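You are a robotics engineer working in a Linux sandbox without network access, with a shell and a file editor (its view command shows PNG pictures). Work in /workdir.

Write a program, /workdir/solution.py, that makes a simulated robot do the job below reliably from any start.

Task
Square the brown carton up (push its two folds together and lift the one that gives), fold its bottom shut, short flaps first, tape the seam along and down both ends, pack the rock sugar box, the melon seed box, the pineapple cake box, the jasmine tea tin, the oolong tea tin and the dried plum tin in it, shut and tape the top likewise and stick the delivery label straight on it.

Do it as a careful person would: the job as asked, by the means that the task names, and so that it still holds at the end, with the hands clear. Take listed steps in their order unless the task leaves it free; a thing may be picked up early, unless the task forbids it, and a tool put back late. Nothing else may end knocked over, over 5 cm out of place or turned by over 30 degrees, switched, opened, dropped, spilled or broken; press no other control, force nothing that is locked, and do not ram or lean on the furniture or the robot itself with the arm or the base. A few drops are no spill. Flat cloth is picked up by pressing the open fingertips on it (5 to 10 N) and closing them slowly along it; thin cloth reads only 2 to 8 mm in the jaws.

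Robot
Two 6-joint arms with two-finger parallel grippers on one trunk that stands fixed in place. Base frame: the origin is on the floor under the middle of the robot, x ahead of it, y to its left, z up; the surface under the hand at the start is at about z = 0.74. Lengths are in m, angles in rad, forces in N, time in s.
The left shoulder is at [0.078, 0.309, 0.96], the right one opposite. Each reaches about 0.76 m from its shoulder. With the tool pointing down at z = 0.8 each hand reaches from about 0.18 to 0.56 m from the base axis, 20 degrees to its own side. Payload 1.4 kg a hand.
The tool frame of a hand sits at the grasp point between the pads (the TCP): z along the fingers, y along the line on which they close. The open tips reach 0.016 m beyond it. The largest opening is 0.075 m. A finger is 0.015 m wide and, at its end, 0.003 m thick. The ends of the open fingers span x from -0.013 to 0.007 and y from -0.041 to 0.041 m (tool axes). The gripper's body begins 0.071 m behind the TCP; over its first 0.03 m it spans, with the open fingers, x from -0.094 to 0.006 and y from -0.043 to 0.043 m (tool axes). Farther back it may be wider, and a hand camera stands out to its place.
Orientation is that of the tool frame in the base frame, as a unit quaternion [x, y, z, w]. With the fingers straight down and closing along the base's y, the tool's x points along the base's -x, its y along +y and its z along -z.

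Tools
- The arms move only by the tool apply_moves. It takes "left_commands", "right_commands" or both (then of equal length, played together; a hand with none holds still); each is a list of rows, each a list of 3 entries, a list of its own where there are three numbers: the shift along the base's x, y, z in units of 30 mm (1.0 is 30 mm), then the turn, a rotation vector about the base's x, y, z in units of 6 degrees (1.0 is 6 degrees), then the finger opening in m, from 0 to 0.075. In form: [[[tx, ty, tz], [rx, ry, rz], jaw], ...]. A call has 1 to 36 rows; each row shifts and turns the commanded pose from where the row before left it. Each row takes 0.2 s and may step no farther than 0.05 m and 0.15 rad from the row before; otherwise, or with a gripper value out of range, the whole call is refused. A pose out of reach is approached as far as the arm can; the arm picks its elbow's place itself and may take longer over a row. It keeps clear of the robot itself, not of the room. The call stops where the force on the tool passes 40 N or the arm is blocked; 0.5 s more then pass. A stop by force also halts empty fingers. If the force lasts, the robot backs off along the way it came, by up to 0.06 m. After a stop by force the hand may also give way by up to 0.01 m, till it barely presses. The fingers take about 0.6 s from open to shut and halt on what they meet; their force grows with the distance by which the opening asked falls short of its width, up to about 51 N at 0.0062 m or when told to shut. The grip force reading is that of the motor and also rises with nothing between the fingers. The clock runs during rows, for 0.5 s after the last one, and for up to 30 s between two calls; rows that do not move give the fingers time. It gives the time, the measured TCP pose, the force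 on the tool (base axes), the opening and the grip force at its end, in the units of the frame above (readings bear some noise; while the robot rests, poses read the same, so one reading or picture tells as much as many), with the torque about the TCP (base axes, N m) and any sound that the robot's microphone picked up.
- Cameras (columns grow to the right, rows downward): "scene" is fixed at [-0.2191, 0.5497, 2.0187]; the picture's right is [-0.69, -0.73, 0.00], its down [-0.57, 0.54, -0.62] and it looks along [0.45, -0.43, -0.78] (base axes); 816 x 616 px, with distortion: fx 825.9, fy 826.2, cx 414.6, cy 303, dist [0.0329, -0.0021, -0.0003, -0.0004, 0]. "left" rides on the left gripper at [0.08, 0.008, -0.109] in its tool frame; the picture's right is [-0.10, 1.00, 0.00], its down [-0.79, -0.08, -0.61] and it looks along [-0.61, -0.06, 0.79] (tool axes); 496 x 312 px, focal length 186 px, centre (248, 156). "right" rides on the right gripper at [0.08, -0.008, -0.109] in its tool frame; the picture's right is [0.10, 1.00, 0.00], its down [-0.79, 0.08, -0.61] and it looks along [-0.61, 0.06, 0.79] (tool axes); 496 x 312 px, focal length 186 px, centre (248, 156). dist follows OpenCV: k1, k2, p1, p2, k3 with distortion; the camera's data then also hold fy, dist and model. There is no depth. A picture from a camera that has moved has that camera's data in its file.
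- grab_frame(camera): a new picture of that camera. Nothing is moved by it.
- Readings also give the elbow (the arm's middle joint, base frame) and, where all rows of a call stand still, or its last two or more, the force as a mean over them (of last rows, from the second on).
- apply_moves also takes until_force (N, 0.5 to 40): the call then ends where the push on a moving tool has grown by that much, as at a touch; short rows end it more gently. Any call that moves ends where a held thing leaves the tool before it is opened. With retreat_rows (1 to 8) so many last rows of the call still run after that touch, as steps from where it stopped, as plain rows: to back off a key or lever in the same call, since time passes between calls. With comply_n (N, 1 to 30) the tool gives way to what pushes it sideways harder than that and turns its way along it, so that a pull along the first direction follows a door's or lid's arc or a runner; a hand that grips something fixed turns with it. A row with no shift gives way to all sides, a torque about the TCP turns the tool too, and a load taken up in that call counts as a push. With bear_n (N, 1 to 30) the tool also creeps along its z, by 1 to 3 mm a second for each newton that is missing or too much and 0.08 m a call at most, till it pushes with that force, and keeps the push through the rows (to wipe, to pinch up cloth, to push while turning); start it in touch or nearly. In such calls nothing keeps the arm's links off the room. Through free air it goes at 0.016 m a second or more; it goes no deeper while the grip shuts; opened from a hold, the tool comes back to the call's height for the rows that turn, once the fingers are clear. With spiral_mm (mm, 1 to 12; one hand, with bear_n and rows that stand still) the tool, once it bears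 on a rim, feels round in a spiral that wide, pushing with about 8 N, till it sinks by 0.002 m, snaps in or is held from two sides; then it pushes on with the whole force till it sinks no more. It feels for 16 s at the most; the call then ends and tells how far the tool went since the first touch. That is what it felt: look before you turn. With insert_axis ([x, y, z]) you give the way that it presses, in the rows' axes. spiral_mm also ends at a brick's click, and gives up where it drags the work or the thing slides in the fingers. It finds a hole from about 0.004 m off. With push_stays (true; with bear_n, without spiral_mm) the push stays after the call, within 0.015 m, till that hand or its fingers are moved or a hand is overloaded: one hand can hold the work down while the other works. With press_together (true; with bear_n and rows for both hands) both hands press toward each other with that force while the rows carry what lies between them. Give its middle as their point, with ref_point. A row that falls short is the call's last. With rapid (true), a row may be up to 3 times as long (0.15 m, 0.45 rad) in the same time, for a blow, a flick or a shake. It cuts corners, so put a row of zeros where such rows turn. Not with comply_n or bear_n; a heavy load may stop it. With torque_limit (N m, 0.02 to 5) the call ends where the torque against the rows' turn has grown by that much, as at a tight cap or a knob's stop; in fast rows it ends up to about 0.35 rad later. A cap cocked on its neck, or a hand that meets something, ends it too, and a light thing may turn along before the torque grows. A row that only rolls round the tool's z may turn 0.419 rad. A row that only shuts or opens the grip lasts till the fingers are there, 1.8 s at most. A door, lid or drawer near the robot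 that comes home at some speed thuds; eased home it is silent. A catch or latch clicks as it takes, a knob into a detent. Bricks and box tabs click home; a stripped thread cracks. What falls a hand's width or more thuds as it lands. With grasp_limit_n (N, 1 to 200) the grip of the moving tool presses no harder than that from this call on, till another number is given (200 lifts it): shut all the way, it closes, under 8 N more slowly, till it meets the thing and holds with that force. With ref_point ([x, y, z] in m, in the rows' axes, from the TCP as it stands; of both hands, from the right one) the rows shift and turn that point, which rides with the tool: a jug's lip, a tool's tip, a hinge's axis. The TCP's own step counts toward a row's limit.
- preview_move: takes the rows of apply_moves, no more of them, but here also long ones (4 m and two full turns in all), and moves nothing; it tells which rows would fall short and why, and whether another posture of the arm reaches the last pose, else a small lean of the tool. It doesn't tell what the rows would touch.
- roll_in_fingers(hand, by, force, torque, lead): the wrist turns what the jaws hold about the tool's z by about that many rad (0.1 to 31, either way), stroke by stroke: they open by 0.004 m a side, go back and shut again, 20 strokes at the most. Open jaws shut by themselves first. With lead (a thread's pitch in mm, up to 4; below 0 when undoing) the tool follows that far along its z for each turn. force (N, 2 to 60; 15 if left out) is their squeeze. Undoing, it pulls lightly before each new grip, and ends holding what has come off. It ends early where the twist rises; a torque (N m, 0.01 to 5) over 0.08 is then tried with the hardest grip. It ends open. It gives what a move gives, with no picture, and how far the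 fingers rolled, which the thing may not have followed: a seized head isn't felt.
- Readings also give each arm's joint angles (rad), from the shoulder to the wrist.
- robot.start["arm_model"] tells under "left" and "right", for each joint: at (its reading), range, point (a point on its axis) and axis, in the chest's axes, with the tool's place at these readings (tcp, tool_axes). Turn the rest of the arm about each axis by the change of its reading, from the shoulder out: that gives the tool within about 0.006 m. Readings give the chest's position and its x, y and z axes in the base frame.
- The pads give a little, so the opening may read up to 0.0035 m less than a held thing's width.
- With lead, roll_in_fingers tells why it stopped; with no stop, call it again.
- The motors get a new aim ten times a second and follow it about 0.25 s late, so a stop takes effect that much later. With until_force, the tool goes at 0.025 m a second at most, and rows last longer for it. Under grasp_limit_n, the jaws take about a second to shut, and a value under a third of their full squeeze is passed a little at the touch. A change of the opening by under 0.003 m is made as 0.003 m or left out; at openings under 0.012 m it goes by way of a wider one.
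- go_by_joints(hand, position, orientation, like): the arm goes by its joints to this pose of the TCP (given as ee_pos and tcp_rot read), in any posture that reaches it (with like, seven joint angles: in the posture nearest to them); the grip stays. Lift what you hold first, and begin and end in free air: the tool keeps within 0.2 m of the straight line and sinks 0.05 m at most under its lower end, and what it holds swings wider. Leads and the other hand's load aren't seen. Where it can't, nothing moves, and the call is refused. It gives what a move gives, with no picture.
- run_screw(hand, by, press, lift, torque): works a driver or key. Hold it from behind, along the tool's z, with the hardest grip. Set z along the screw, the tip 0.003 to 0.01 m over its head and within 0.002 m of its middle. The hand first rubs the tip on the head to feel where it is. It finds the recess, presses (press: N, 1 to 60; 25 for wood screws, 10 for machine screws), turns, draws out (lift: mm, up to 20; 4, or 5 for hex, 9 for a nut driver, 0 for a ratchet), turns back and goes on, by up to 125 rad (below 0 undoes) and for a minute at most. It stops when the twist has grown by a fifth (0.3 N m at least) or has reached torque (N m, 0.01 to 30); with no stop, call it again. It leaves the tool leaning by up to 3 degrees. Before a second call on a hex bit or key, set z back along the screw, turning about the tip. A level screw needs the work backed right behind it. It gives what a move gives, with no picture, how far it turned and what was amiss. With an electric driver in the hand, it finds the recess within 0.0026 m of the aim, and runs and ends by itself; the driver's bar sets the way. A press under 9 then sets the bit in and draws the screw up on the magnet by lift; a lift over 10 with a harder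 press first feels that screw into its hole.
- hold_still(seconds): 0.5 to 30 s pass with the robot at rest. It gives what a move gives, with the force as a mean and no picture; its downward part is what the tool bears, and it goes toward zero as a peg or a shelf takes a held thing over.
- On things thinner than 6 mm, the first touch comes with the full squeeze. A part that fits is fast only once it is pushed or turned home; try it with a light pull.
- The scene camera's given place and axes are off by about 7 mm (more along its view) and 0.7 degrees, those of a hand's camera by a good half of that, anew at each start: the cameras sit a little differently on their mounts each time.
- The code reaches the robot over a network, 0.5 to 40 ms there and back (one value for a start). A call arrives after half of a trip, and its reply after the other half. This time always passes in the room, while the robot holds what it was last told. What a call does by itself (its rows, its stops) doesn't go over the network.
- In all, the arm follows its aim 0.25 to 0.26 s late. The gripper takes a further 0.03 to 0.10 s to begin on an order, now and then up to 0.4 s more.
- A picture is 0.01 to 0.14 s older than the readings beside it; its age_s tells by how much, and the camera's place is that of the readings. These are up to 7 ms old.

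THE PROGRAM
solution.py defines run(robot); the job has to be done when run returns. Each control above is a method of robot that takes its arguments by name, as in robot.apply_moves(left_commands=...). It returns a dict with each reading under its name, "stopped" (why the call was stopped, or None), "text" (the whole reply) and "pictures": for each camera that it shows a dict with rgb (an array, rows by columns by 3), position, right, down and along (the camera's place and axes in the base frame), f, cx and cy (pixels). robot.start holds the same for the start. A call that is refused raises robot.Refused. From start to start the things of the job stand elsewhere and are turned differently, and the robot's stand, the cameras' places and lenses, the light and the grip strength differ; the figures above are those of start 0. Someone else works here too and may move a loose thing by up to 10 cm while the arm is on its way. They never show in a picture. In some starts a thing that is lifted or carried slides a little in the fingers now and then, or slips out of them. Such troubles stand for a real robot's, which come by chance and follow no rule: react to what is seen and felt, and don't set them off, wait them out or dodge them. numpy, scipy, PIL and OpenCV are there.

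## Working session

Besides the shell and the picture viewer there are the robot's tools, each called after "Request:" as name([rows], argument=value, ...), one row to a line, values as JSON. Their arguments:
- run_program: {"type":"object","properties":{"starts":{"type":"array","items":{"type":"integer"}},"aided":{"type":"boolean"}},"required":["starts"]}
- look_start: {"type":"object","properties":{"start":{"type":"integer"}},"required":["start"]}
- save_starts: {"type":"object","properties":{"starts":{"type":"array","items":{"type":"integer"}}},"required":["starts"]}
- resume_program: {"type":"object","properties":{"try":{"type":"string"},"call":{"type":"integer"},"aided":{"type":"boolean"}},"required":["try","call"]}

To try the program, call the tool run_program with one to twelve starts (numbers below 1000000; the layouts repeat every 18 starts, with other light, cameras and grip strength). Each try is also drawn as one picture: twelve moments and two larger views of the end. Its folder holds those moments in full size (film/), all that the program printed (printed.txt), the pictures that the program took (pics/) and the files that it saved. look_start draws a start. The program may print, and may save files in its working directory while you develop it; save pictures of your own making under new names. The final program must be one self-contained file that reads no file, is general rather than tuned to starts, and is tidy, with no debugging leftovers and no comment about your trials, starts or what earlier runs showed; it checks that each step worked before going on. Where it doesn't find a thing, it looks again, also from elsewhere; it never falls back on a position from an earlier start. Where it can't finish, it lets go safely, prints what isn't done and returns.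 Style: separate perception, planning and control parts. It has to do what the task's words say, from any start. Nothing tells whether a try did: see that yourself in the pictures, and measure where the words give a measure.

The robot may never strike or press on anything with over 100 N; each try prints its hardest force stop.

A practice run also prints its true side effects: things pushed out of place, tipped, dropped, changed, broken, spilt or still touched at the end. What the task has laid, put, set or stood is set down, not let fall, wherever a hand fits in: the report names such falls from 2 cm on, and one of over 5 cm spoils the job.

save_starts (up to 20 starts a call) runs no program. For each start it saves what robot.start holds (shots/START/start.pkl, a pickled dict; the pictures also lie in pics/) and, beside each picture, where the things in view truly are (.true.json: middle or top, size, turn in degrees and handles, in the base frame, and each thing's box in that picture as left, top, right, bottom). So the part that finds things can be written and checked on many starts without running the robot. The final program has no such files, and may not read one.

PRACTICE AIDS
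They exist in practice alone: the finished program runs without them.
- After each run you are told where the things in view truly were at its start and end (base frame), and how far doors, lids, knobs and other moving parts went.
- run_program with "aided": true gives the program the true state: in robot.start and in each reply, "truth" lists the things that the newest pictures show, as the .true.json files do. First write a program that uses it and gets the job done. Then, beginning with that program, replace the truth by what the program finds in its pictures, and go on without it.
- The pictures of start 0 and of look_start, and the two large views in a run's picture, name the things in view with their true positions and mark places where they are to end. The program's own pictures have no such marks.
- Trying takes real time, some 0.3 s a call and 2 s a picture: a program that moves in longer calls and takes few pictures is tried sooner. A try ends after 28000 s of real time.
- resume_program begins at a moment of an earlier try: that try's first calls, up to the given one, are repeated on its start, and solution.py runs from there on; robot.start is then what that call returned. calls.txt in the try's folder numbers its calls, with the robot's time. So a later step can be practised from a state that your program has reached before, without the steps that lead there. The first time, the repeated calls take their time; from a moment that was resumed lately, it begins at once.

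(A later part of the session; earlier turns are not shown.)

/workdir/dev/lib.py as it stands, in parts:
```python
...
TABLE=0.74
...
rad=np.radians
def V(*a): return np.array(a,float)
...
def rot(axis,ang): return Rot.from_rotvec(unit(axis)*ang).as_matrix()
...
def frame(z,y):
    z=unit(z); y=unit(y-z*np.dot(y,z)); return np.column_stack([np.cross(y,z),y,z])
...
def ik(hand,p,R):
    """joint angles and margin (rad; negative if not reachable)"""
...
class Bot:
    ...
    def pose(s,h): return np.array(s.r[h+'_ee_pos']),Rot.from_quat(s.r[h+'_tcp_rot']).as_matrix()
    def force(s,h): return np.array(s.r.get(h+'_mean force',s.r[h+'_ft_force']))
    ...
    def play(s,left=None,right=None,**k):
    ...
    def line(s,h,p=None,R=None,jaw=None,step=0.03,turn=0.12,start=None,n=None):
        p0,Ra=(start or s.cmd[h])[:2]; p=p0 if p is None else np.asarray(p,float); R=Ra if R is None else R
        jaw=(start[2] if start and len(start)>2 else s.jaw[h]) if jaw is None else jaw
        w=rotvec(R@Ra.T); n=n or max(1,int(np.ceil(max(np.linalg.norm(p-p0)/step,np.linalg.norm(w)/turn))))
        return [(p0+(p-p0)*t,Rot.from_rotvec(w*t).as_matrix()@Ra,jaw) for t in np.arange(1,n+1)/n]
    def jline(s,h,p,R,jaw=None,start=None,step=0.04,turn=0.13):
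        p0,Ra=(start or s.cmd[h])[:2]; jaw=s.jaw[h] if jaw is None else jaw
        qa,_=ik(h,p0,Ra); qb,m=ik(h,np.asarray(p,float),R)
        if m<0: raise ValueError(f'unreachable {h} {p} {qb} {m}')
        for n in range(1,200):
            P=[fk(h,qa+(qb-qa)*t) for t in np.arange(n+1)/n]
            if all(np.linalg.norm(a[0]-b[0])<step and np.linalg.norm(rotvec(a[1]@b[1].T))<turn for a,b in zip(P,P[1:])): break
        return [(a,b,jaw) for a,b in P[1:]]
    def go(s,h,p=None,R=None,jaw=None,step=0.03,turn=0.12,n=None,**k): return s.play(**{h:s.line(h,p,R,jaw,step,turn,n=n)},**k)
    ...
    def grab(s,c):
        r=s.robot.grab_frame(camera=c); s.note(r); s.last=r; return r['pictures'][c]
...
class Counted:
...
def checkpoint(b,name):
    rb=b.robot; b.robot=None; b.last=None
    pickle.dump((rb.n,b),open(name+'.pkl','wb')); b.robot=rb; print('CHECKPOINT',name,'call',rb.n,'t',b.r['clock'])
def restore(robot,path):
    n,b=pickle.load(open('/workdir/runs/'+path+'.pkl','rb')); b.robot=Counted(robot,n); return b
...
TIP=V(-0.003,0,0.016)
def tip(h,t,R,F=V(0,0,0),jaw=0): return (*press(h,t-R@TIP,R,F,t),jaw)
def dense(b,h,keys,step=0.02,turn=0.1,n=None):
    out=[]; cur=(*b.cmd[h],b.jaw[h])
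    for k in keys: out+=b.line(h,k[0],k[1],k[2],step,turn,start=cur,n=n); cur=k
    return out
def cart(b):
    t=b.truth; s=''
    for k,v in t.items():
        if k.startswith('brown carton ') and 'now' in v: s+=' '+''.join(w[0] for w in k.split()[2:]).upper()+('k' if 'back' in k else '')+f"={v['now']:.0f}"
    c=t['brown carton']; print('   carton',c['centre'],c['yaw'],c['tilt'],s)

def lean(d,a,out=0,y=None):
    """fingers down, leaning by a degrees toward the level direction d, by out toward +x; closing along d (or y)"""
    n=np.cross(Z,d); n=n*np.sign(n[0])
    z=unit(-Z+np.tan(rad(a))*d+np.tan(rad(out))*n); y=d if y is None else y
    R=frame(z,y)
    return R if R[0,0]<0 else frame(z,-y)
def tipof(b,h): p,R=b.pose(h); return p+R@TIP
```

Request:
resume_program(try="012_start0", call=26, aided=true)

```text
start 0: the program ran to its end; ended at 60 s after 32 calls; force stops 0; side effects: tea carton right is still touched; tea carton left is still touched; picture: runs/014_start0/film.png
truly, at the start (base frame, m): brown carton middle [0.411, -0.158, 0.742], turned -86.0 degrees; rock sugar box middle [0.603, 0.145, 0.758], turned 8.0 degrees; brown carton inside top [0.366, -0.162, 0.818], turned -86.0 degrees; melon seed box middle [0.45, 0.15, 0.759], turned 157.0 degrees; pineapple cake box middle [0.66, -0.007, 0.755], turned -118.0 degrees; jasmine tea tin middle [0.34, 0.171, 0.76], turned -101.0 degrees; oolong tea tin middle [0.47, 0.046, 0.76], turned 104.0 degrees; dried plum tin middle [0.544, 0.015, 0.757], turned -81.0 degrees; delivery label middle [0.629, -0.14, 0.815], turned -90.0 degrees; brown carton front bottom flap middle [0.322, -0.165, 0.742], turned to 0.0 degrees (shut 90.0, open 0.0); brown carton left bottom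 flap middle [0.324, -0.13, 0.748], turned to 0.0 degrees (shut 90.0, open 0.0); brown carton back bottom flap middle [0.333, -0.314, 0.751], turned to 0.0 degrees (shut 90.0, open 0.0); brown carton left wall middle [0.408, -0.123, 0.748], turned to 2.0 degrees (shut 90.0, open 0.0); brown carton back wall middle [0.422, -0.308, 0.751], turned to 178.0 degrees (shut 90.0, open 0.0); brown carton front top flap middle [0.5, -0.152, 0.742], turned to 0.0 degrees (shut 90.0, open 0.0); brown carton left top flap middle [0.493, -0.117, 0.748], turned to 0.0 degrees (shut 90.0, open 0.0)
truly, at the end (base frame, m): brown carton middle [0.404, -0.154, 0.746], turned -89.0 degrees; rock sugar box middle [0.603, 0.145, 0.758], turned 8.0 degrees; melon seed box middle [0.45, 0.15, 0.759], turned 157.0 degrees; pineapple cake box middle [0.66, -0.007, 0.755], turned -118.0 degrees; jasmine tea tin middle [0.34, 0.171, 0.76], turned -101.0 degrees; oolong tea tin middle [0.47, 0.046, 0.76], turned 104.0 degrees; dried plum tin middle [0.544, 0.015, 0.757], turned -81.0 degrees; delivery label middle [0.629, -0.14, 0.815], turned -90.0 degrees; brown carton right wall middle [0.406, -0.261, 0.825], turned to 92.6 degrees (shut 90.0, open 0.0); brown carton left wall middle [0.403, -0.037, 0.821], turned to 92.6 degrees (shut 90.0, open 0.0); brown carton right bottom flap middle [0.321, -0.262, 0.825], turned to -0.1 degrees (shut 90.0, open 0.0); brown carton left bottom flap middle [0.318, -0.038, 0.822], turned to 0.0 degrees (shut 90.0, open 0.0); brown carton right top flap middle [0.491, -0.26, 0.824], turned to -0.1 degrees (shut 90.0, open 0.0); brown carton back wall middle [0.404, -0.144, 0.9], turned to 87.4 degrees (shut 90.0, open 0.0); brown carton front bottom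 flap middle [0.315, -0.155, 0.747], turned to 0.5 degrees (shut 90.0, open 0.0); brown carton back bottom flap middle [0.316, -0.145, 0.9], turned to 0.1 degrees (shut 90.0, open 0.0)
truly, parts that move: brown carton front bottom flap turns from 90 (shut) to 0 (open) degrees: 0 at the start, 0 to 0.5 on the way, 0.5 at the end; brown carton left bottom flap turns from 90 (shut) to 0 (open) degrees: 0 at the start, 0 to 0 on the way, 0 at the end; brown carton back bottom flap turns from 90 (shut) to 0 (open) degrees: 0 at the start, 0 to 0.1 on the way, 0.1 at the end; brown carton left wall turns from 90 (shut) to 0 (open) degrees: 2 at the start, 2 to 92.6 on the way, 92.6 at the end; brown carton back wall turns from 90 (shut) to 0 (open) degrees: 178 at the start, 87.4 to 178 on the way, 87.4 at the end; brown carton front top flap turns from 90 (shut) to 0 (open) degrees: 0 at the start, 0 to 0 on the way, 0 at the end; brown carton left top flap turns from 90 (shut) to 0 (open) degrees: 0 at the start, 0 to 0 on the way, 0 at the end; brown carton right wall turns from 90 (shut) to 0 (open) degrees: 6.8 at the start, 4.1 to 92.6 on the way, 92.6 at the end
   carton [0.408, -0.138, 0.742] -87.0 0  FBF=-0 LBF=0 BBFk=0 LW=7 BWk=173 FTF=-0 LTF=0 BTFk=0 RW=7 RBF=-0
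8 [-1.23 20.86 12.59] [  2.1  -27.17   1.05] [-8.0108 10.1583 -4.5652] M 0.1740107010107812
   carton [0.408, -0.136, 0.742] -88.0 0  FBF=-0 LBF=0 BBFk=0 LW=4 BWk=176 FTF=-0 LTF=0 BTFk=0 RW=4 RBF=-0
11 [-1.24 20.34 11.94] [  1.7  -26.04   2.  ] [-8.4109  9.3793 -5.8749] M 0.2646556963814542
   carton [0.408, -0.136, 0.742] -88.0 0  FBF=-0 LBF=0 BBFk=0 LW=6 BWk=174 FTF=-0 LTF=0 BTFk=0 RW=6 RBF=-0
15 [-1.34 20.04 10.78] [  2.2  -24.85   2.56] [-8.4884  9.6075 -6.2679] M 0.3937170117564192
   carton [0.407, -0.134, 0.742] -88.0 0  FBF=-0 LBF=0 BBFk=0 LW=10 BWk=170 FTF=-0 LTF=0 BTFk=0 RW=10 RBF=-0
20 [-1.17 18.34 10.07] [  1.51 -22.8    3.32] [-10.1413   7.3432  -8.1865] M 0.5053765281501085
   carton [0.407, -0.134, 0.742] -88.0 0  FBF=-0 LBF=0 BBFk=0 LW=14 BWk=166 FTF=-0 LTF=0 BTFk=0 RW=14 RBF=-0
30 [-1.09 15.09  9.25] [  0.42 -18.34   4.84] [-12.694    0.8921  -9.7207] M 0.6713323809036612
   carton [0.406, -0.134, 0.742] -88.0 0  FBF=-0 LBF=0 BBFk=0 LW=23 BWk=157 FTF=-0 LTF=0 BTFk=0 RW=23 RBF=-0
40 [-1.64 13.12  7.63] [  0.08 -15.09   6.35] [-8.2928 -3.9167 -6.7401] M 0.8354248652012449
   carton [0.407, -0.134, 0.742] -88.0 0  FBF=-0 LBF=0 BBFk=0 LW=33 BWk=147 FTF=-0 LTF=0 BTFk=0 RW=33 RBF=-0
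50 [-0.25 10.64  6.87] [ -1.43 -12.12   9.89] [-1.7263  4.0404  4.6932] M 1.1796055452125136
   carton [0.409, -0.135, 0.742] -87.0 0  FBF=-0 LBF=0 BBFk=0 LW=50 BWk=130 FTF=-0 LTF=0 BTFk=0 RW=50 RBF=-0
60 [-0.29  2.79 -0.69] [ 0.24 -2.44  0.65] [-32.4762  42.9884 -15.078 ] M 0.30145121144043396
   carton [0.399, -0.156, 0.744] -90.0 1  FBF=0 LBF=0 BBFk=0 LW=85 BWk=95 FTF=-0 LTF=0 BTFk=0 RW=85 RBF=-0
70 [-0.3   1.95  0.17] [ 0.76 -2.4   0.42] [-30.3278  31.931  -17.0233] M 0.316054169262675
   carton [0.4, -0.156, 0.747] -90.0 2  FBF=0 LBF=0 BBFk=0 LW=90 BWk=90 FTF=-0 LTF=0 BTFk=0 RW=90 RBF=-0
80 [0.06 3.77 0.64] [ 0.96 -6.17  0.66] [-24.9383  10.7601 -20.99  ] M 0.7750136297178112
   carton [0.403, -0.155, 0.749] -89.0 2  FBF=0 LBF=0 BBFk=0 LW=90 BWk=90 FTF=-0 LTF=0 BTFk=0 RW=90 RBF=-0
90 [-0.93  6.53  1.19] [ 0.94 -9.01  0.34] [-23.7548  -9.8942 -28.9327] M 1.1468157299676247
   carton [0.404, -0.154, 0.746] -89.0 1  FBF=0 LBF=0 BBFk=0 LW=93 BWk=87 FTF=-0 LTF=0 BTFk=0 RW=93 RBF=-0
CHECKPOINT b call 58 t 60.1
```

```bash
cd /workdir; ls runs/014_start0/pics | grep png; python3 dev/mont.py $(ls runs/014_start0/pics/*.png | tail -6) -c 3 -s 1 -k 300,150,750,460
```

```text
043_scene.png
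044_left.png
045_right.png
053_scene.png
054_left.png
055_right.png
065_scene.png
066_left.png
067_right.png
```

View /workdir/v/a.png

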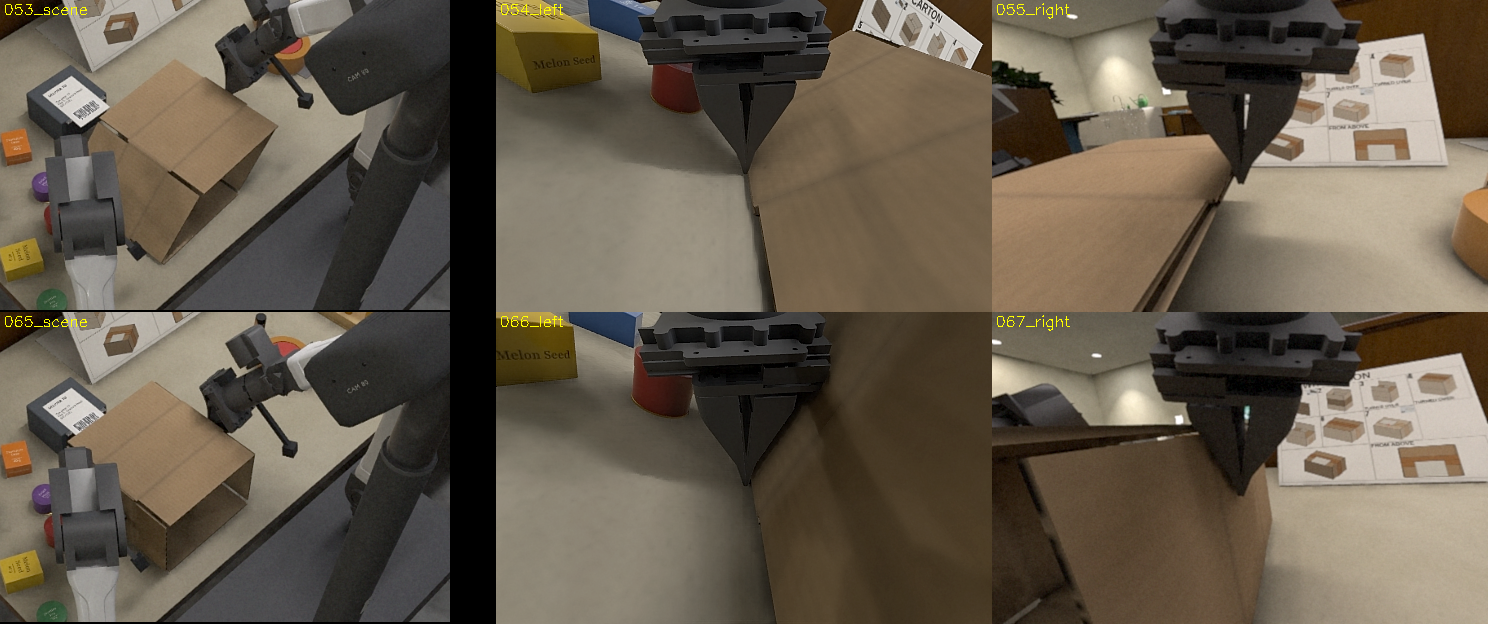

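```bash
cd /workdir; cat > solution.py <<'E'
import sys; sys.path.insert(0,'/workdir/dev')
from lib import *
def run(robot):
    b=restore(robot,'014_start0/b'); A,e,tl,RL,C1,RR=b.v; J=0
    pr,Rr=b.pose('right'); pl,Rl=b.pose('left')
    b.play(left=b.line('left',pl,Rl,n=6),right=b.line('right',pr,Rr,n=6)); cart(b)
    for i in range(4):
        b.go('right',pr+e*0.02*(i+1),n=3); cart(b)
    b.go('left',pl-0.04*e+0.1*Z); cart(b)
    for i in range(3):
        b.robot.hold_still(seconds=5); b.go('left',n=1); cart(b)
    b.grab('scene'); b.go('left',n=1); checkpoint(b,'c')
E
```

```text
(no output)
```

Request:
resume_program(try="014_start0", call=58, aided=true)

```text
start 0: the program ran to its end; ended at 87 s after 14 calls; force stops 0; side effects: tea carton right is still touched; picture: runs/015_start0/film.png
truly, at the start (base frame, m): brown carton middle [0.411, -0.158, 0.742], turned -86.0 degrees; rock sugar box middle [0.603, 0.145, 0.758], turned 8.0 degrees; brown carton inside top [0.366, -0.162, 0.818], turned -86.0 degrees; melon seed box middle [0.45, 0.15, 0.759], turned 157.0 degrees; pineapple cake box middle [0.66, -0.007, 0.755], turned -118.0 degrees; jasmine tea tin middle [0.34, 0.171, 0.76], turned -101.0 degrees; oolong tea tin middle [0.47, 0.046, 0.76], turned 104.0 degrees; dried plum tin middle [0.544, 0.015, 0.757], turned -81.0 degrees; delivery label middle [0.629, -0.14, 0.815], turned -90.0 degrees; brown carton front bottom flap middle [0.322, -0.165, 0.742], turned to 0.0 degrees (shut 90.0, open 0.0); brown carton left bottom flap middle [0.324, -0.13, 0.748], turned to 0.0 degrees (shut 90.0, open 0.0); brown carton back bottom flap middle [0.333, -0.314, 0.751], turned to 0.0 degrees (shut 90.0, open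 0.0); brown carton left wall middle [0.408, -0.123, 0.748], turned to 2.0 degrees (shut 90.0, open 0.0); brown carton back wall middle [0.422, -0.308, 0.751], turned to 178.0 degrees (shut 90.0, open 0.0); brown carton front top flap middle [0.5, -0.152, 0.742], turned to 0.0 degrees (shut 90.0, open 0.0); brown carton left top flap middle [0.493, -0.117, 0.748], turned to 0.0 degrees (shut 90.0, open 0.0)
truly, at the end (base frame, m): brown carton middle [0.405, -0.13, 0.742], turned -92.0 degrees; rock sugar box middle [0.603, 0.145, 0.758], turned 8.0 degrees; brown carton inside top [0.36, -0.128, 0.818], turned -92.0 degrees; melon seed box middle [0.45, 0.15, 0.759], turned 157.0 degrees; pineapple cake box middle [0.66, -0.007, 0.755], turned -118.0 degrees; jasmine tea tin middle [0.34, 0.171, 0.76], turned -101.0 degrees; oolong tea tin middle [0.47, 0.046, 0.76], turned 104.0 degrees; dried plum tin middle [0.544, 0.015, 0.757], turned -81.0 degrees; delivery label middle [0.629, -0.14, 0.815], turned -90.0 degrees; brown carton right wall middle [0.399, -0.288, 0.801], turned to 51.3 degrees (shut 90.0, open 0.0); brown carton left wall middle [0.407, -0.065, 0.803], turned to 51.3 degrees (shut 90.0, open 0.0); brown carton left bottom flap middle [0.322, -0.062, 0.803], turned to 0.1 degrees (shut 90.0, open 0.0); brown carton right bottom flap middle [0.314, -0.285, 0.801], turned to -0.1 degrees (shut 90.0, open 0.0); brown carton back wall middle [0.401, -0.224, 0.863], turned to 128.7 degrees (shut 90.0, open 0.0); brown carton right top flap middle [0.484, -0.291, 0.801], turned to -0.1 degrees (shut 90.0, open 0.0); brown carton left top flap middle [0.492, -0.069, 0.803], turned to 0.0 degrees (shut 90.0, open 0.0)
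truly, parts that move: brown carton front bottom flap turns from 90 (shut) to 0 (open) degrees: 0 at the start, 0 to 0.5 on the way, 0.5 at the end; brown carton left bottom flap turns from 90 (shut) to 0 (open) degrees: 0 at the start, 0 to 0.1 on the way, 0.1 at the end; brown carton back bottom flap turns from 90 (shut) to 0 (open) degrees: 0 at the start, 0 to 0.1 on the way, 0.1 at the end; brown carton left wall turns from 90 (shut) to 0 (open) degrees: 2 at the start, 2 to 92.6 on the way, 51.3 at the end; brown carton back wall turns from 90 (shut) to 0 (open) degrees: 178 at the start, 87.4 to 178 on the way, 128.7 at the end; brown carton front top flap turns from 90 (shut) to 0 (open) degrees: 0 at the start, 0 to 0 on the way, 0 at the end; brown carton left top flap turns from 90 (shut) to 0 (open) degrees: 0 at the start, 0 to 0 on the way, 0 at the end; brown carton right wall turns from 90 (shut) to 0 (open) degrees: 6.8 at the start, 4.1 to 92.6 on the way, 51.3 at the end
   carton [0.401, -0.15, 0.744] -90.0 1  FBF=0 LBF=0 BBFk=0 LW=92 BWk=88 FTF=-0 LTF=0 BTFk=0 RW=92 RBF=-0 RTF=-0
   carton [0.402, -0.15, 0.745] -90.0 1  FBF=0 LBF=0 BBFk=0 LW=84 BWk=96 FTF=-0 LTF=0 BTFk=0 RW=84 RBF=-0 RTF=-0
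   carton [0.402, -0.15, 0.746] -90.0 2  FBF=0 LBF=0 BBFk=0 LW=76 BWk=104 FTF=-0 LTF=0 BTFk=0 RW=76 RBF=-0 RTF=-0
   carton [0.404, -0.15, 0.743] -89.0 1  FBF=0 LBF=0 BBFk=0 LW=69 BWk=111 FTF=-0 LTF=0 BTFk=0 RW=69 RBF=-0 RTF=-0
   carton [0.404, -0.15, 0.742] -89.0 0  FBF=0 LBF=0 BBFk=0 LW=61 BWk=119 FTF=-0 LTF=0 BTFk=0 RW=61 RBF=-0 RTF=-0
   carton [0.404, -0.13, 0.742] -92.0 0  FBF=0 LBF=0 BBFk=0 LW=52 BWk=128 FTF=-0 LTF=0 BTFk=0 RW=52 RBF=-0 RTF=-0
   carton [0.404, -0.13, 0.742] -92.0 0  FBF=0 LBF=0 BBFk=0 LW=52 BWk=128 FTF=-0 LTF=0 BTFk=0 RW=52 RBF=-0 RTF=-0
   carton [0.405, -0.13, 0.742] -92.0 0  FBF=0 LBF=0 BBFk=0 LW=51 BWk=129 FTF=-0 LTF=0 BTFk=0 RW=51 RBF=-0 RTF=-0
   carton [0.405, -0.13, 0.742] -92.0 0  FBF=0 LBF=0 BBFk=0 LW=51 BWk=129 FTF=-0 LTF=0 BTFk=0 RW=51 RBF=-0 RTF=-0
CHECKPOINT c call 72 t 86.9
```

```bash
cd /workdir
cat > solution.py <<'E'
import sys; sys.path.insert(0,'/workdir/dev')
from lib import *
def run(robot):
    b=Bot(Counted(robot))
    c=b.truth['brown carton']; yaw=c['yaw']
    e=V(np.cos(rad(yaw)),np.sin(rad(yaw)),0); A=V(*c['centre'])-0.11*e; A[2]=TABLE; B=A+0.22*e; C=A+0.37*e
    RL=lean(e,32,10); J=0; RR=lean(-e,0,20)
    b.play(left=b.jline('left',A-0.012*e+0.15*Z,lean(e,35,25),J),right=b.jline('right',C+0.03*e+0.15*Z,lean(-e,0,15),J))
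    b.play(left=b.line('left',A-0.022*e+0.07*Z,RL),right=b.line('right',C+0.025*e+0.05*Z,RR))
    b.play(left=dense(b,'left',[tip('left',A-0.012*e,RL,-3*Z,J)],step=0.01),right=dense(b,'right',[tip('right',C+0.02*e,RR,-2*Z,J)],step=0.01)); tl=tipof(b,'left'); tr=tipof(b,'right'); print(tl-A,tr-C)
    b.play(right=dense(b,'right',[tip('right',C+0.02*e+(tr[2]-TABLE+0.004)*Z,RR,0*Z,J)],n=2))
    b.play(right=dense(b,'right',[tip('right',C+(tr[2]-TABLE+0.004)*Z,RR,-3*e,J)],n=3))
    c=b.truth['brown carton']; yaw=c['yaw']
    e=V(np.cos(rad(yaw)),np.sin(rad(yaw)),0); A=V(*c['centre'])-0.11*e; A[2]=TABLE; B=A+0.22*e
    off=tipof(b,'right')-(B+0.15*e); print('off',off)
    for th,Fr in ((0,15),(2,27),(6,28),(10,27),(15,25),(20,22),(30,15),(40,12),(50,10),(60,10),(70,10),(80,10),(90,10),(100,8),(110,6),(120,5),(130,4),(140,3)):
        r=np.cos(rad(th))*e+np.sin(rad(th))*Z; tg=np.cos(rad(th))*Z-np.sin(rad(th))*e
        C=B+0.15*r; F=-Fr*r+min(2.7,th*0.2)*tg
        R=lean(e,np.interp(th,[20,90],[0,25]),np.interp(th,[0,90],[20,25]))
        t=C+R@RR.T@(off-0.012*Z)
        Fl=max(0,-F@e)
        if th==0: t=C+off
        elif th<10: t=C+off-0.012*Z*th/10
        if th<=90: L=dense(b,'left',[tip('left',tl,RL,-(3+Fl/3)*Z+Fl*e*0.7,J)],n=5)
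        elif th==100: L=b.line('left',tl-0.12*e+0.16*Z,lean(e,45,20),n=5)
        else: L=None
        if th==100: b.play(left=L); L=None
        ok=b.play(left=L,right=dense(b,'right',[tip('right',t,R,F,J)],n=5))
        c=b.truth['brown carton']
        print(th,b.force('left'),b.force('right'),((tipof(b,'right')-t)*1000).round(),c['centre'],c['yaw'],c['tilt'],b.truth['brown carton left wall']['now'])
        if th in (20,90,140): b.grab('scene'); b.grab('right')
        if th in (120,): b.v=(A,e); b.go('left',n=1); checkpoint(b,'a')
        if not ok: break
    p,R=b.pose('right')
    b.go('right',p,R,n=4)
    b.go('right',p+0.05*Z+0.04*e,n=6);cart(b)
    b.go('right',p+0.11*Z+0.15*e,lean(e,0,40),n=8);cart(b)
    b.grab('scene'); b.go('left',n=5); cart(b); checkpoint(b,'b')
E
```

```text
(no output)
```

Request:
run_program(starts=[0], aided=true)

```text
start 0: the program ran to its end; ended at 46 s after 36 calls; force stops 0; side effects: none; picture: runs/016_start0/film.png
truly, at the start (base frame, m): brown carton middle [0.411, -0.158, 0.742], turned -86.0 degrees; rock sugar box middle [0.603, 0.145, 0.758], turned 8.0 degrees; brown carton inside top [0.366, -0.162, 0.818], turned -86.0 degrees; melon seed box middle [0.45, 0.15, 0.759], turned 157.0 degrees; pineapple cake box middle [0.66, -0.007, 0.755], turned -118.0 degrees; jasmine tea tin middle [0.34, 0.171, 0.76], turned -101.0 degrees; oolong tea tin middle [0.47, 0.046, 0.76], turned 104.0 degrees; dried plum tin middle [0.544, 0.015, 0.757], turned -81.0 degrees; delivery label middle [0.629, -0.14, 0.815], turned -90.0 degrees; brown carton front bottom flap middle [0.322, -0.165, 0.742], turned to 0.0 degrees (shut 90.0, open 0.0); brown carton left bottom flap middle [0.324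, -0.13, 0.748], turned to 0.0 degrees (shut 90.0, open 0.0); brown carton back bottom flap middle [0.333, -0.314, 0.751], turned to 0.0 degrees (shut 90.0, open 0.0); brown carton left wall middle [0.408, -0.123, 0.748], turned to 2.0 degrees (shut 90.0, open 0.0); brown carton back wall middle [0.422, -0.308, 0.751], turned to 178.0 degrees (shut 90.0, open 0.0); brown carton front top flap middle [0.5, -0.152, 0.742], turned to 0.0 degrees (shut 90.0, open 0.0); brown carton left top flap middle [0.493, -0.117, 0.748], turned to 0.0 degrees (shut 90.0, open 0.0)
truly, at the end (base frame, m): brown carton middle [0.409, -0.088, 0.742], turned -92.0 degrees; rock sugar box middle [0.603, 0.145, 0.758], turned 8.0 degrees; melon seed box middle [0.45, 0.15, 0.759], turned 157.0 degrees; pineapple cake box middle [0.66, -0.007, 0.755], turned -118.0 degrees; jasmine tea tin middle [0.34, 0.171, 0.76], turned -101.0 degrees; oolong tea tin middle [0.472, 0.065, 0.76], turned 104.0 degrees; dried plum tin middle [0.56, 0.033, 0.757], turned -91.0 degrees; delivery label middle [0.629, -0.14, 0.815], turned -90.0 degrees; brown carton left wall middle [0.412, 0.003, 0.816], turned to 74.4 degrees (shut 90.0, open 0.0); brown carton left bottom flap middle [0.327, 0.007, 0.816], turned to 0.0 degrees (shut 90.0, open 0.0); brown carton right wall middle [0.404, -0.22, 0.815], turned to 74.4 degrees (shut 90.0, open 0.0); brown carton left top flap middle [0.497, -0.001, 0.816], turned to 1.3 degrees (shut 90.0, open 0.0); brown carton right bottom flap middle [0.319, -0.217, 0.815], turned to -0.0 degrees (shut 90.0, open 0.0); brown carton right top flap middle [0.489, -0.223, 0.815], turned to -0.0 degrees (shut 90.0, open 0.0); brown carton back wall middle [0.407, -0.128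, 0.89], turned to 105.6 degrees (shut 90.0, open 0.0); brown carton back bottom flap middle [0.318, -0.125, 0.89], turned to 0.0 degrees (shut 90.0, open 0.0)
truly, parts that move: brown carton front bottom flap turns from 90 (shut) to 0 (open) degrees: 0 at the start, 0 to 0.3 on the way, 0.3 at the end; brown carton left bottom flap turns from 90 (shut) to 0 (open) degrees: 0 at the start, 0 to 0 on the way, 0 at the end; brown carton back bottom flap turns from 90 (shut) to 0 (open) degrees: 0 at the start, 0 to 0 on the way, 0 at the end; brown carton left wall turns from 90 (shut) to 0 (open) degrees: 2 at the start, 2 to 129.1 on the way, 74.4 at the end; brown carton back wall turns from 90 (shut) to 0 (open) degrees: 178 at the start, 50.9 to 178 on the way, 105.6 at the end; brown carton front top flap turns from 90 (shut) to 0 (open) degrees: 0 at the start, 0 to 0.1 on the way, 0.1 at the end; brown carton left top flap turns from 90 (shut) to 0 (open) degrees: 0 at the start, 0 to 1.3 on the way, 1.3 at the end; brown carton back top flap turns from 90 (shut) to 0 (open) degrees: 0 at the start, 0 to 0 on the way, 0 at the end
[-0.0058  0.0196  0.0028] [-0.0016 -0.0197  0.004 ]
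off [-0.0053 -0.0029  0.0045]
0 [-1.9 12.5 10.4] [  2.2 -13.8   1. ] [-6. 19. -0.] [0.412, -0.136, 0.742] -87.0 0 2.0
2 [ 0.2 19.7 12.3] [  1.  -25.7   2.3] [-10.  24.  -4.] [0.411, -0.134, 0.742] -88.0 0 2.0
6 [-1.4 21.5 14.2] [  0.8 -25.    0.6] [-17.  27.  -9.] [0.409, -0.131, 0.742] -89.0 0 2.0
10 [-1.  20.1 13.6] [  0.9 -23.8   0.3] [-21.  26. -12.] [0.409, -0.13, 0.742] -89.0 0 3.2
15 [-1.1 18.7 12.3] [  0.8 -22.1   2.4] [-23.  24. -14.] [0.408, -0.129, 0.742] -90.0 0 7.1
20 [-0.4 17.8 12.5] [  1.4 -19.7   3.2] [-24.  22. -13.] [0.407, -0.129, 0.742] -90.0 0 12.3
30 [ 0.  11.8  8.7] [  0.7 -13.    2.5] [-21.  16. -13.] [0.408, -0.129, 0.742] -90.0 0 21.8
40 [-0.9 10.5  9.6] [ -0.4 -10.4   3.2] [-19.  10. -14.] [0.408, -0.129, 0.742] -90.0 0 30.7
50 [-0.6  8.7  9.9] [-2.1 -8.5  3.3] [-17.   5. -13.] [0.408, -0.129, 0.742] -90.0 0 40.1
60 [-0.3  6.8  7.4] [ 0.1 -7.9  5.1] [-16.  -1. -12.] [0.408, -0.129, 0.742] -90.0 0 49.1
70 [-0.2  4.9  6.6] [-0.2 -7.1  8.6] [-14.  -6.  -9.] [0.408, -0.13, 0.742] -90.0 0 58.3
80 [-0.5  5.   5.5] [ 0.3 -6.1  9.6] [-13.  -9.  -5.] [0.408, -0.13, 0.742] -90.0 0 68.2
90 [-0.2  4.2  6.4] [-2.6 -5.6 10.2] [-12. -13.  -0.] [0.408, -0.13, 0.743] -90.0 1 77.6
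100 [ 0.5 -1.  -0.3] [-1.7 -2.6 10.8] [-10. -19.   6.] [0.408, -0.13, 0.742] -90.0 0 84.8
110 [ 0.7 -0.9  0. ] [-1.  -1.7  5.9] [-8. -7. -2.] [0.408, -0.107, 0.742] -91.0 0 95.7
120 [ 0.6  0.  -1.4] [ 0.1 -1.5  2.4] [-9. -6. -8.] [0.408, -0.103, 0.742] -91.0 0 108.4
CHECKPOINT a call 27 t 36.2
130 [ 0.9 -0.6 -0.2] [-0.5 -2.   1.7] [-9. -5. -8.] [0.408, -0.102, 0.742] -91.0 0 119.2
140 [ 1.2 -0.3 -0.5] [-1.6 -1.4  2.2] [-9. -7. -7.] [0.408, -0.102, 0.742] -92.0 0 129.1
   carton [0.409, -0.088, 0.742] -92.0 0  FBF=0 LBF=0 BBFk=0 LW=99 BWk=81 FTF=0 LTF=1 BTFk=0 RBF=-0 RW=99 RTF=-0
   carton [0.409, -0.088, 0.742] -92.0 0  FBF=0 LBF=0 BBFk=0 LW=74 BWk=106 FTF=0 LTF=1 BTFk=0 RBF=-0 RW=74 RTF=-0
   carton [0.409, -0.088, 0.742] -92.0 0  FBF=0 LBF=0 BBFk=0 LW=74 BWk=106 FTF=0 LTF=1 BTFk=0 RBF=-0 RW=74 RTF=-0
CHECKPOINT b call 36 t 45.9
```

```bash
cd /workdir
cat > dev/t1.py <<'E'
from lib import *
import itertools
e=V(0,-1,0); f=X
for h,s in (('left',1),('right',-1)):
  res=[]
  for g in (25,35,45,55):
    for roll in range(-180,180,30):
      for ph0 in (-10,0,10,20,30):
        m=9; lo=9; intr=9
        for k in np.linspace(0,1,7):
            ph=rad(ph0+90*k); n=s*e; mm=np.cos(ph)*f-np.sin(ph)*Z
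            z=np.cos(rad(g))*n+np.sin(rad(g))*mm; R=frame(z,np.cross(n,mm))@rot(Z,rad(roll))
            t=V(0.37+0.04*k,-0.1,0.815+0.11*np.sin(k*2))-n*0.11
            p=t-R@TIP; q,mg=ik(h,p,R); m=min(m,mg)
            pts=p+np.array([[x,y,zz] for x in (-.094,.006) for y in(-.043,.043) for zz in (-.071,-.1)]+[[.1,0,-.11]])@R.T
            lo=min(lo,pts[:,2].min()-TABLE); intr=min(intr,((t-pts)@n).min())
        if m>0.05 and lo>0.04 and intr>0.01: res.append((round(m,2),g,roll,ph0,round(lo,3),round(intr,3)))
  print(h,*sorted(res)[::-1][:12],sep='\n')
E
cd dev; python3 t1.py | sed 's/np.float64//g'
```

```text
left
((0.24), 45, -120, 30, (0.061), (0.032))
((0.17), 35, -120, 30, (0.055), (0.047))
((0.15), 45, -150, 30, (0.065), (0.026))
((0.12), 25, -120, 30, (0.048), (0.061))
((0.1), 35, -150, 30, (0.058), (0.052))
((0.07), 25, -150, 30, (0.051), (0.066))
right
```

```bash
cd /workdir; cat > solution.py <<'E'
import sys; sys.path.insert(0,'/workdir/dev')
from lib import *
def side(n,f,g,ph,h):
    mm=np.cos(rad(ph))*f-np.sin(rad(ph))*Z; z=np.cos(rad(g))*n+np.sin(rad(g))*mm
    R=frame(z,np.cross(n,mm))
    return R
def run(robot):
    b=restore(robot,'016_start0/a'); J=0; RR=lean(-V(0,-1,0),0,20)
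    c=b.truth['brown carton']; yaw=c['yaw']
    e=V(np.cos(rad(yaw)),np.sin(rad(yaw)),0); A=V(*c['centre'])-0.11*e; A[2]=TABLE; B=A+0.22*e; f=np.cross(Z,e)
    R=lean(e,25,25)
    for th in (125,140,150):
        r=np.cos(rad(th))*e+np.sin(rad(th))*Z; tg=np.cos(rad(th))*Z-np.sin(rad(th))*e
        b.play(right=dense(b,'right',[tip('right',B+0.135*r-0.005*tg,R,-3*Z+tg*1,J)],n=5)); b.go('right',n=2); cart(b)
    for th in (135,115,95,75):
        r=np.cos(rad(th))*e+np.sin(rad(th))*Z; tg=np.cos(rad(th))*Z-np.sin(rad(th))*e
        b.play(right=dense(b,'right',[tip('right',B+0.135*r-0.015*tg,lean(e,(th-100)*0.6,30),0*Z,J)],n=4)); cart(b)
    b.grab('scene'); b.go('right',n=1); cart(b); checkpoint(b,'a')
    c=b.truth['brown carton']; yaw=c['yaw']
    e=V(np.cos(rad(yaw)),np.sin(rad(yaw)),0); f=np.cross(Z,e); M=V(*c['centre']); M[2]=TABLE+0.078
    P=M-0.04*f; N={'left':e,'right':-e}
    RH={'left':lean(e,45,25),'right':lean(-e,45,25)}
    def both(P,gap,F,n):
        return b.play(**{h:dense(b,h,[tip(h,P-N[h]*(0.113+gap),RH[h],F*N[h],J)],n=n) for h in N})
    both(P+0.05*Z,0.04,0,8); both(P,0.02,0,4); both(P,0,4,6)
    for h in N: print(h,tipof(b,h)-P,b.force(h))
    for dz in (0.03,0.06,0.09,0.12,0.13):
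        both(P+dz*Z,0,4,4); b.go('left',n=2); cart(b); print(b.force('left'),b.force('right'),b.truth['brown carton inside'])
    b.grab('scene'); b.go('left',n=1); b.v=(P,N,RH); checkpoint(b,'b')
E
```

```text
(no output)
```

Request:
resume_program(try="016_start0", call=27, aided=true)

```text
start 0: the program ran to its end; ended at 67 s after 27 calls; force stops 0; side effects: none; picture: runs/017_start0/film.png
truly, at the start (base frame, m): brown carton middle [0.411, -0.158, 0.742], turned -86.0 degrees; rock sugar box middle [0.603, 0.145, 0.758], turned 8.0 degrees; brown carton inside top [0.366, -0.162, 0.818], turned -86.0 degrees; melon seed box middle [0.45, 0.15, 0.759], turned 157.0 degrees; pineapple cake box middle [0.66, -0.007, 0.755], turned -118.0 degrees; jasmine tea tin middle [0.34, 0.171, 0.76], turned -101.0 degrees; oolong tea tin middle [0.47, 0.046, 0.76], turned 104.0 degrees; dried plum tin middle [0.544, 0.015, 0.757], turned -81.0 degrees; delivery label middle [0.629, -0.14, 0.815], turned -90.0 degrees; brown carton front bottom flap middle [0.322, -0.165, 0.742], turned to 0.0 degrees (shut 90.0, open 0.0); brown carton left bottom flap middle [0.324, -0.13, 0.748], turned to 0.0 degrees (shut 90.0, open 0.0); brown carton back bottom flap middle [0.333, -0.314, 0.751], turned to 0.0 degrees (shut 90.0, open 0.0); brown carton left wall middle [0.408, -0.123, 0.748], turned to 2.0 degrees (shut 90.0, open 0.0); brown carton back wall middle [0.422, -0.308, 0.751], turned to 178.0 degrees (shut 90.0, open 0.0); brown carton front top flap middle [0.5, -0.152, 0.742], turned to 0.0 degrees (shut 90.0, open 0.0); brown carton left top flap middle [0.493, -0.117, 0.748], turned to 0.0 degrees (shut 90.0, open 0.0)
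truly, at the end (base frame, m): brown carton middle [0.44, -0.103, 0.742], turned -84.0 degrees; rock sugar box middle [0.603, 0.145, 0.758], turned 8.0 degrees; melon seed box middle [0.449, 0.151, 0.759], turned 155.0 degrees; pineapple cake box middle [0.66, -0.007, 0.755], turned -118.0 degrees; jasmine tea tin middle [0.34, 0.171, 0.76], turned -101.0 degrees; oolong tea tin middle [0.482, 0.103, 0.76], turned 111.0 degrees; dried plum tin middle [0.58, 0.035, 0.757], turned -88.0 degrees; delivery label middle [0.63, -0.14, 0.821], turned -90.0 degrees; brown carton back bottom flap middle [0.351, -0.108, 0.895], turned to 0.0 degrees (shut 90.0, open 0.0); brown carton back wall middle [0.439, -0.098, 0.895], turned to 88.4 degrees (shut 90.0, open 0.0); brown carton right bottom flap middle [0.367, -0.22, 0.818], turned to 1.4 degrees (shut 90.0, open 0.0); brown carton left bottom flap middle [0.343, 0.002, 0.819], turned to 0.2 degrees (shut 90.0, open 0.0); brown carton left wall middle [0.428, 0.011, 0.819], turned to 91.6 degrees (shut 90.0, open 0.0); brown carton right wall middle [0.451, -0.212, 0.819], turned to 91.6 degrees (shut 90.0, open 0.0); brown carton left top flap middle [0.512, 0.019, 0.819], turned to 0.9 degrees (shut 90.0, open 0.0); brown carton back top flap middle [0.528, -0.089, 0.895], turned to 0.0 degrees (shut 90.0, open 0.0)
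truly, parts that move: brown carton front bottom flap turns from 90 (shut) to 0 (open) degrees: 0 at the start, 0 to 0.6 on the way, 0.2 at the end; brown carton left bottom flap turns from 90 (shut) to 0 (open) degrees: 0 at the start, 0 to 0.2 on the way, 0.2 at the end; brown carton back bottom flap turns from 90 (shut) to 0 (open) degrees: 0 at the start, 0 to 0 on the way, 0 at the end; brown carton left wall turns from 90 (shut) to 0 (open) degrees: 2 at the start, 2 to 135 on the way, 91.6 at the end; brown carton back wall turns from 90 (shut) to 0 (open) degrees: 178 at the start, 45 to 178 on the way, 88.4 at the end; brown carton front top flap turns from 90 (shut) to 0 (open) degrees: 0 at the start, 0 to 0.1 on the way, 0.1 at the end; brown carton left top flap turns from 90 (shut) to 0 (open) degrees: 0 at the start, 0 to 1.3 on the way, 0.9 at the end; brown carton back top flap turns from 90 (shut) to 0 (open) degrees: 0 at the start, 0 to 0 on the way, 0 at the end
   carton [0.413, -0.071, 0.742] -93.0 0  FBF=0 LBF=0 BBFk=0 LW=118 BWk=62 FTF=0 LTF=1 BTFk=0 RBF=-0 RW=108
   carton [0.413, -0.071, 0.742] -94.0 0  FBF=0 LBF=0 BBFk=0 LW=131 BWk=49 FTF=0 LTF=1 BTFk=0 RBF=-0 RW=108
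   carton [0.414, -0.069, 0.742] -94.0 0  FBF=0 LBF=0 BBFk=0 LW=135 BWk=45 FTF=0 LTF=1 BTFk=0 RBF=-0 RW=108
   carton [0.413, -0.067, 0.742] -95.0 0  FBF=0 LBF=0 BBFk=0 LW=121 BWk=59 FTF=0 LTF=1 BTFk=0 RBF=-0 RW=108
   carton [0.413, -0.067, 0.742] -95.0 0  FBF=0 LBF=0 BBFk=0 LW=111 BWk=69 FTF=0 LTF=1 BTFk=0 RBF=-0 RW=108
   carton [0.413, -0.067, 0.742] -95.0 0  FBF=0 LBF=0 BBFk=0 LW=111 BWk=69 FTF=0 LTF=1 BTFk=0 RBF=-0 RW=108
   carton [0.413, -0.067, 0.742] -95.0 0  FBF=0 LBF=0 BBFk=0 LW=111 BWk=69 FTF=0 LTF=1 BTFk=0 RBF=-0 RW=108
   carton [0.413, -0.067, 0.742] -95.0 0  FBF=0 LBF=0 BBFk=0 LW=111 BWk=69 FTF=0 LTF=1 BTFk=0 RBF=-0 RW=111
CHECKPOINT a call 39 t 49.4
left [0.0234 0.0927 0.0367] [1.2 1.9 5.6]
right [-0.0105 -0.1032  0.0066] [-0.2  0.5  0.3]
   carton [0.442, -0.105, 0.745] -82.0 2  FBF=0 LBF=0 BBFk=0 LW=135 BWk=45 FTF=0 LTF=1 BTFk=0 RBF=2 RW=135
[-0.33  0.04  0.38] [ 0.14 -0.27 -0.47] {'name': 'brown carton inside', 'top': [0.398, -0.109, 0.821], 'size': [0.208, 0.138], 'yaw': -82.0}
   carton [0.442, -0.105, 0.742] -82.0 0  FBF=0 LBF=0 BBFk=0 LW=117 BWk=63 FTF=0 LTF=1 BTFk=0 RBF=2 RW=117
[-0.01  0.01 -0.01] [-0.42 -0.1  -0.23] {'name': 'brown carton inside', 'top': [0.398, -0.111, 0.818], 'size': [0.208, 0.138], 'yaw': -82.0}
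   carton [0.44, -0.103, 0.742] -84.0 0  FBF=0 LBF=0 BBFk=0 LW=92 BWk=88 FTF=0 LTF=1 BTFk=0 RBF=1 RW=92
[-0.33  0.28 -0.6 ] [ 0.2  -0.03 -0.23] {'name': 'brown carton inside', 'top': [0.395, -0.107, 0.818], 'size': [0.208, 0.138], 'yaw': -84.0}
   carton [0.44, -0.103, 0.742] -84.0 0  FBF=0 LBF=0 BBFk=0 LW=92 BWk=88 FTF=0 LTF=1 BTFk=0 RBF=1 RW=92
[ 0.13  0.17 -0.13] [-0.27  0.08  0.04] {'name': 'brown carton inside', 'top': [0.395, -0.107, 0.818], 'size': [0.208, 0.138], 'yaw': -84.0}
   carton [0.44, -0.103, 0.742] -84.0 0  FBF=0 LBF=0 BBFk=0 LW=92 BWk=88 FTF=0 LTF=1 BTFk=0 RBF=1 RW=92
[-0.02  0.26 -0.3 ] [ 0.13 -0.07 -0.34] {'name': 'brown carton inside', 'top': [0.395, -0.107, 0.818], 'size': [0.208, 0.138], 'yaw': -84.0}
CHECKPOINT b call 54 t 66.5
```

```bash
cd /workdir; ls runs/017_start0/pics | grep png; python3 dev/mont.py $(ls runs/017_start0/pics/*scene.png | tail -2) -c 2 -s 1.5 -k 250,150,700,460
```

```text
047_scene.png
065_scene.png
```

View /workdir/v/a.png

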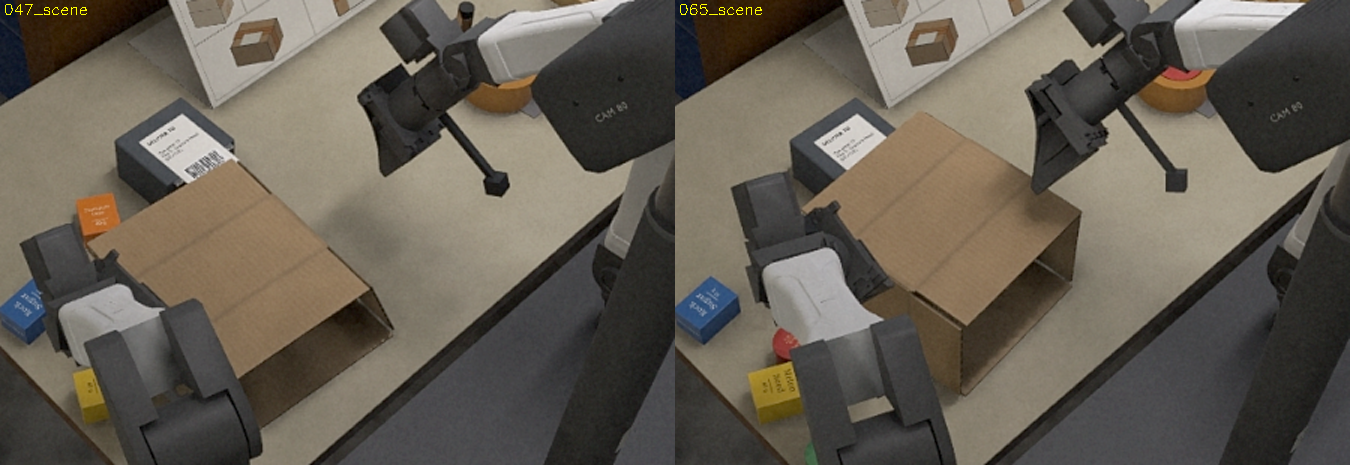

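```bash
cd /workdir
cat > solution.py <<'E'
import sys; sys.path.insert(0,'/workdir/dev')
from lib import *
def run(robot):
    b=restore(robot,'017_start0/b'); J=0
    c=b.truth['brown carton']; yaw=c['yaw']
    e=V(np.cos(rad(yaw)),np.sin(rad(yaw)),0); f=np.cross(Z,e); M=V(*c['centre']); M[2]=TABLE+0.078
    P=M-0.04*f; N={'left':e,'right':-e}
    RH={'left':lean(e,45,25),'right':lean(-e,45,25)}
    def both(P,gap,F,n):
        return b.play(**{h:dense(b,h,[tip(h,P-N[h]*(0.113+gap),RH[h],F*N[h],J)],n=n) for h in N})
    both(P+0.12*Z,0.03,0,4); both(P,0.02,0,6); both(P,0,4,6)
    for h in N: print(h,tipof(b,h)-P,b.force(h))
    for dz,dx in ((0.005,-0.04),(0.03,-0.04),(0.06,-0.03),(0.09,-0.015),(0.11,0),(0.13,0)):
        both(P+dz*Z+dx*f,0,4,4); b.go('left',n=2); cart(b); print(b.force('left'),b.force('right'),b.truth['brown carton inside'])
    b.grab('scene'); b.go('left',n=1); b.v=(P,N,RH); checkpoint(b,'b')
E
```

```text
(no output)
```

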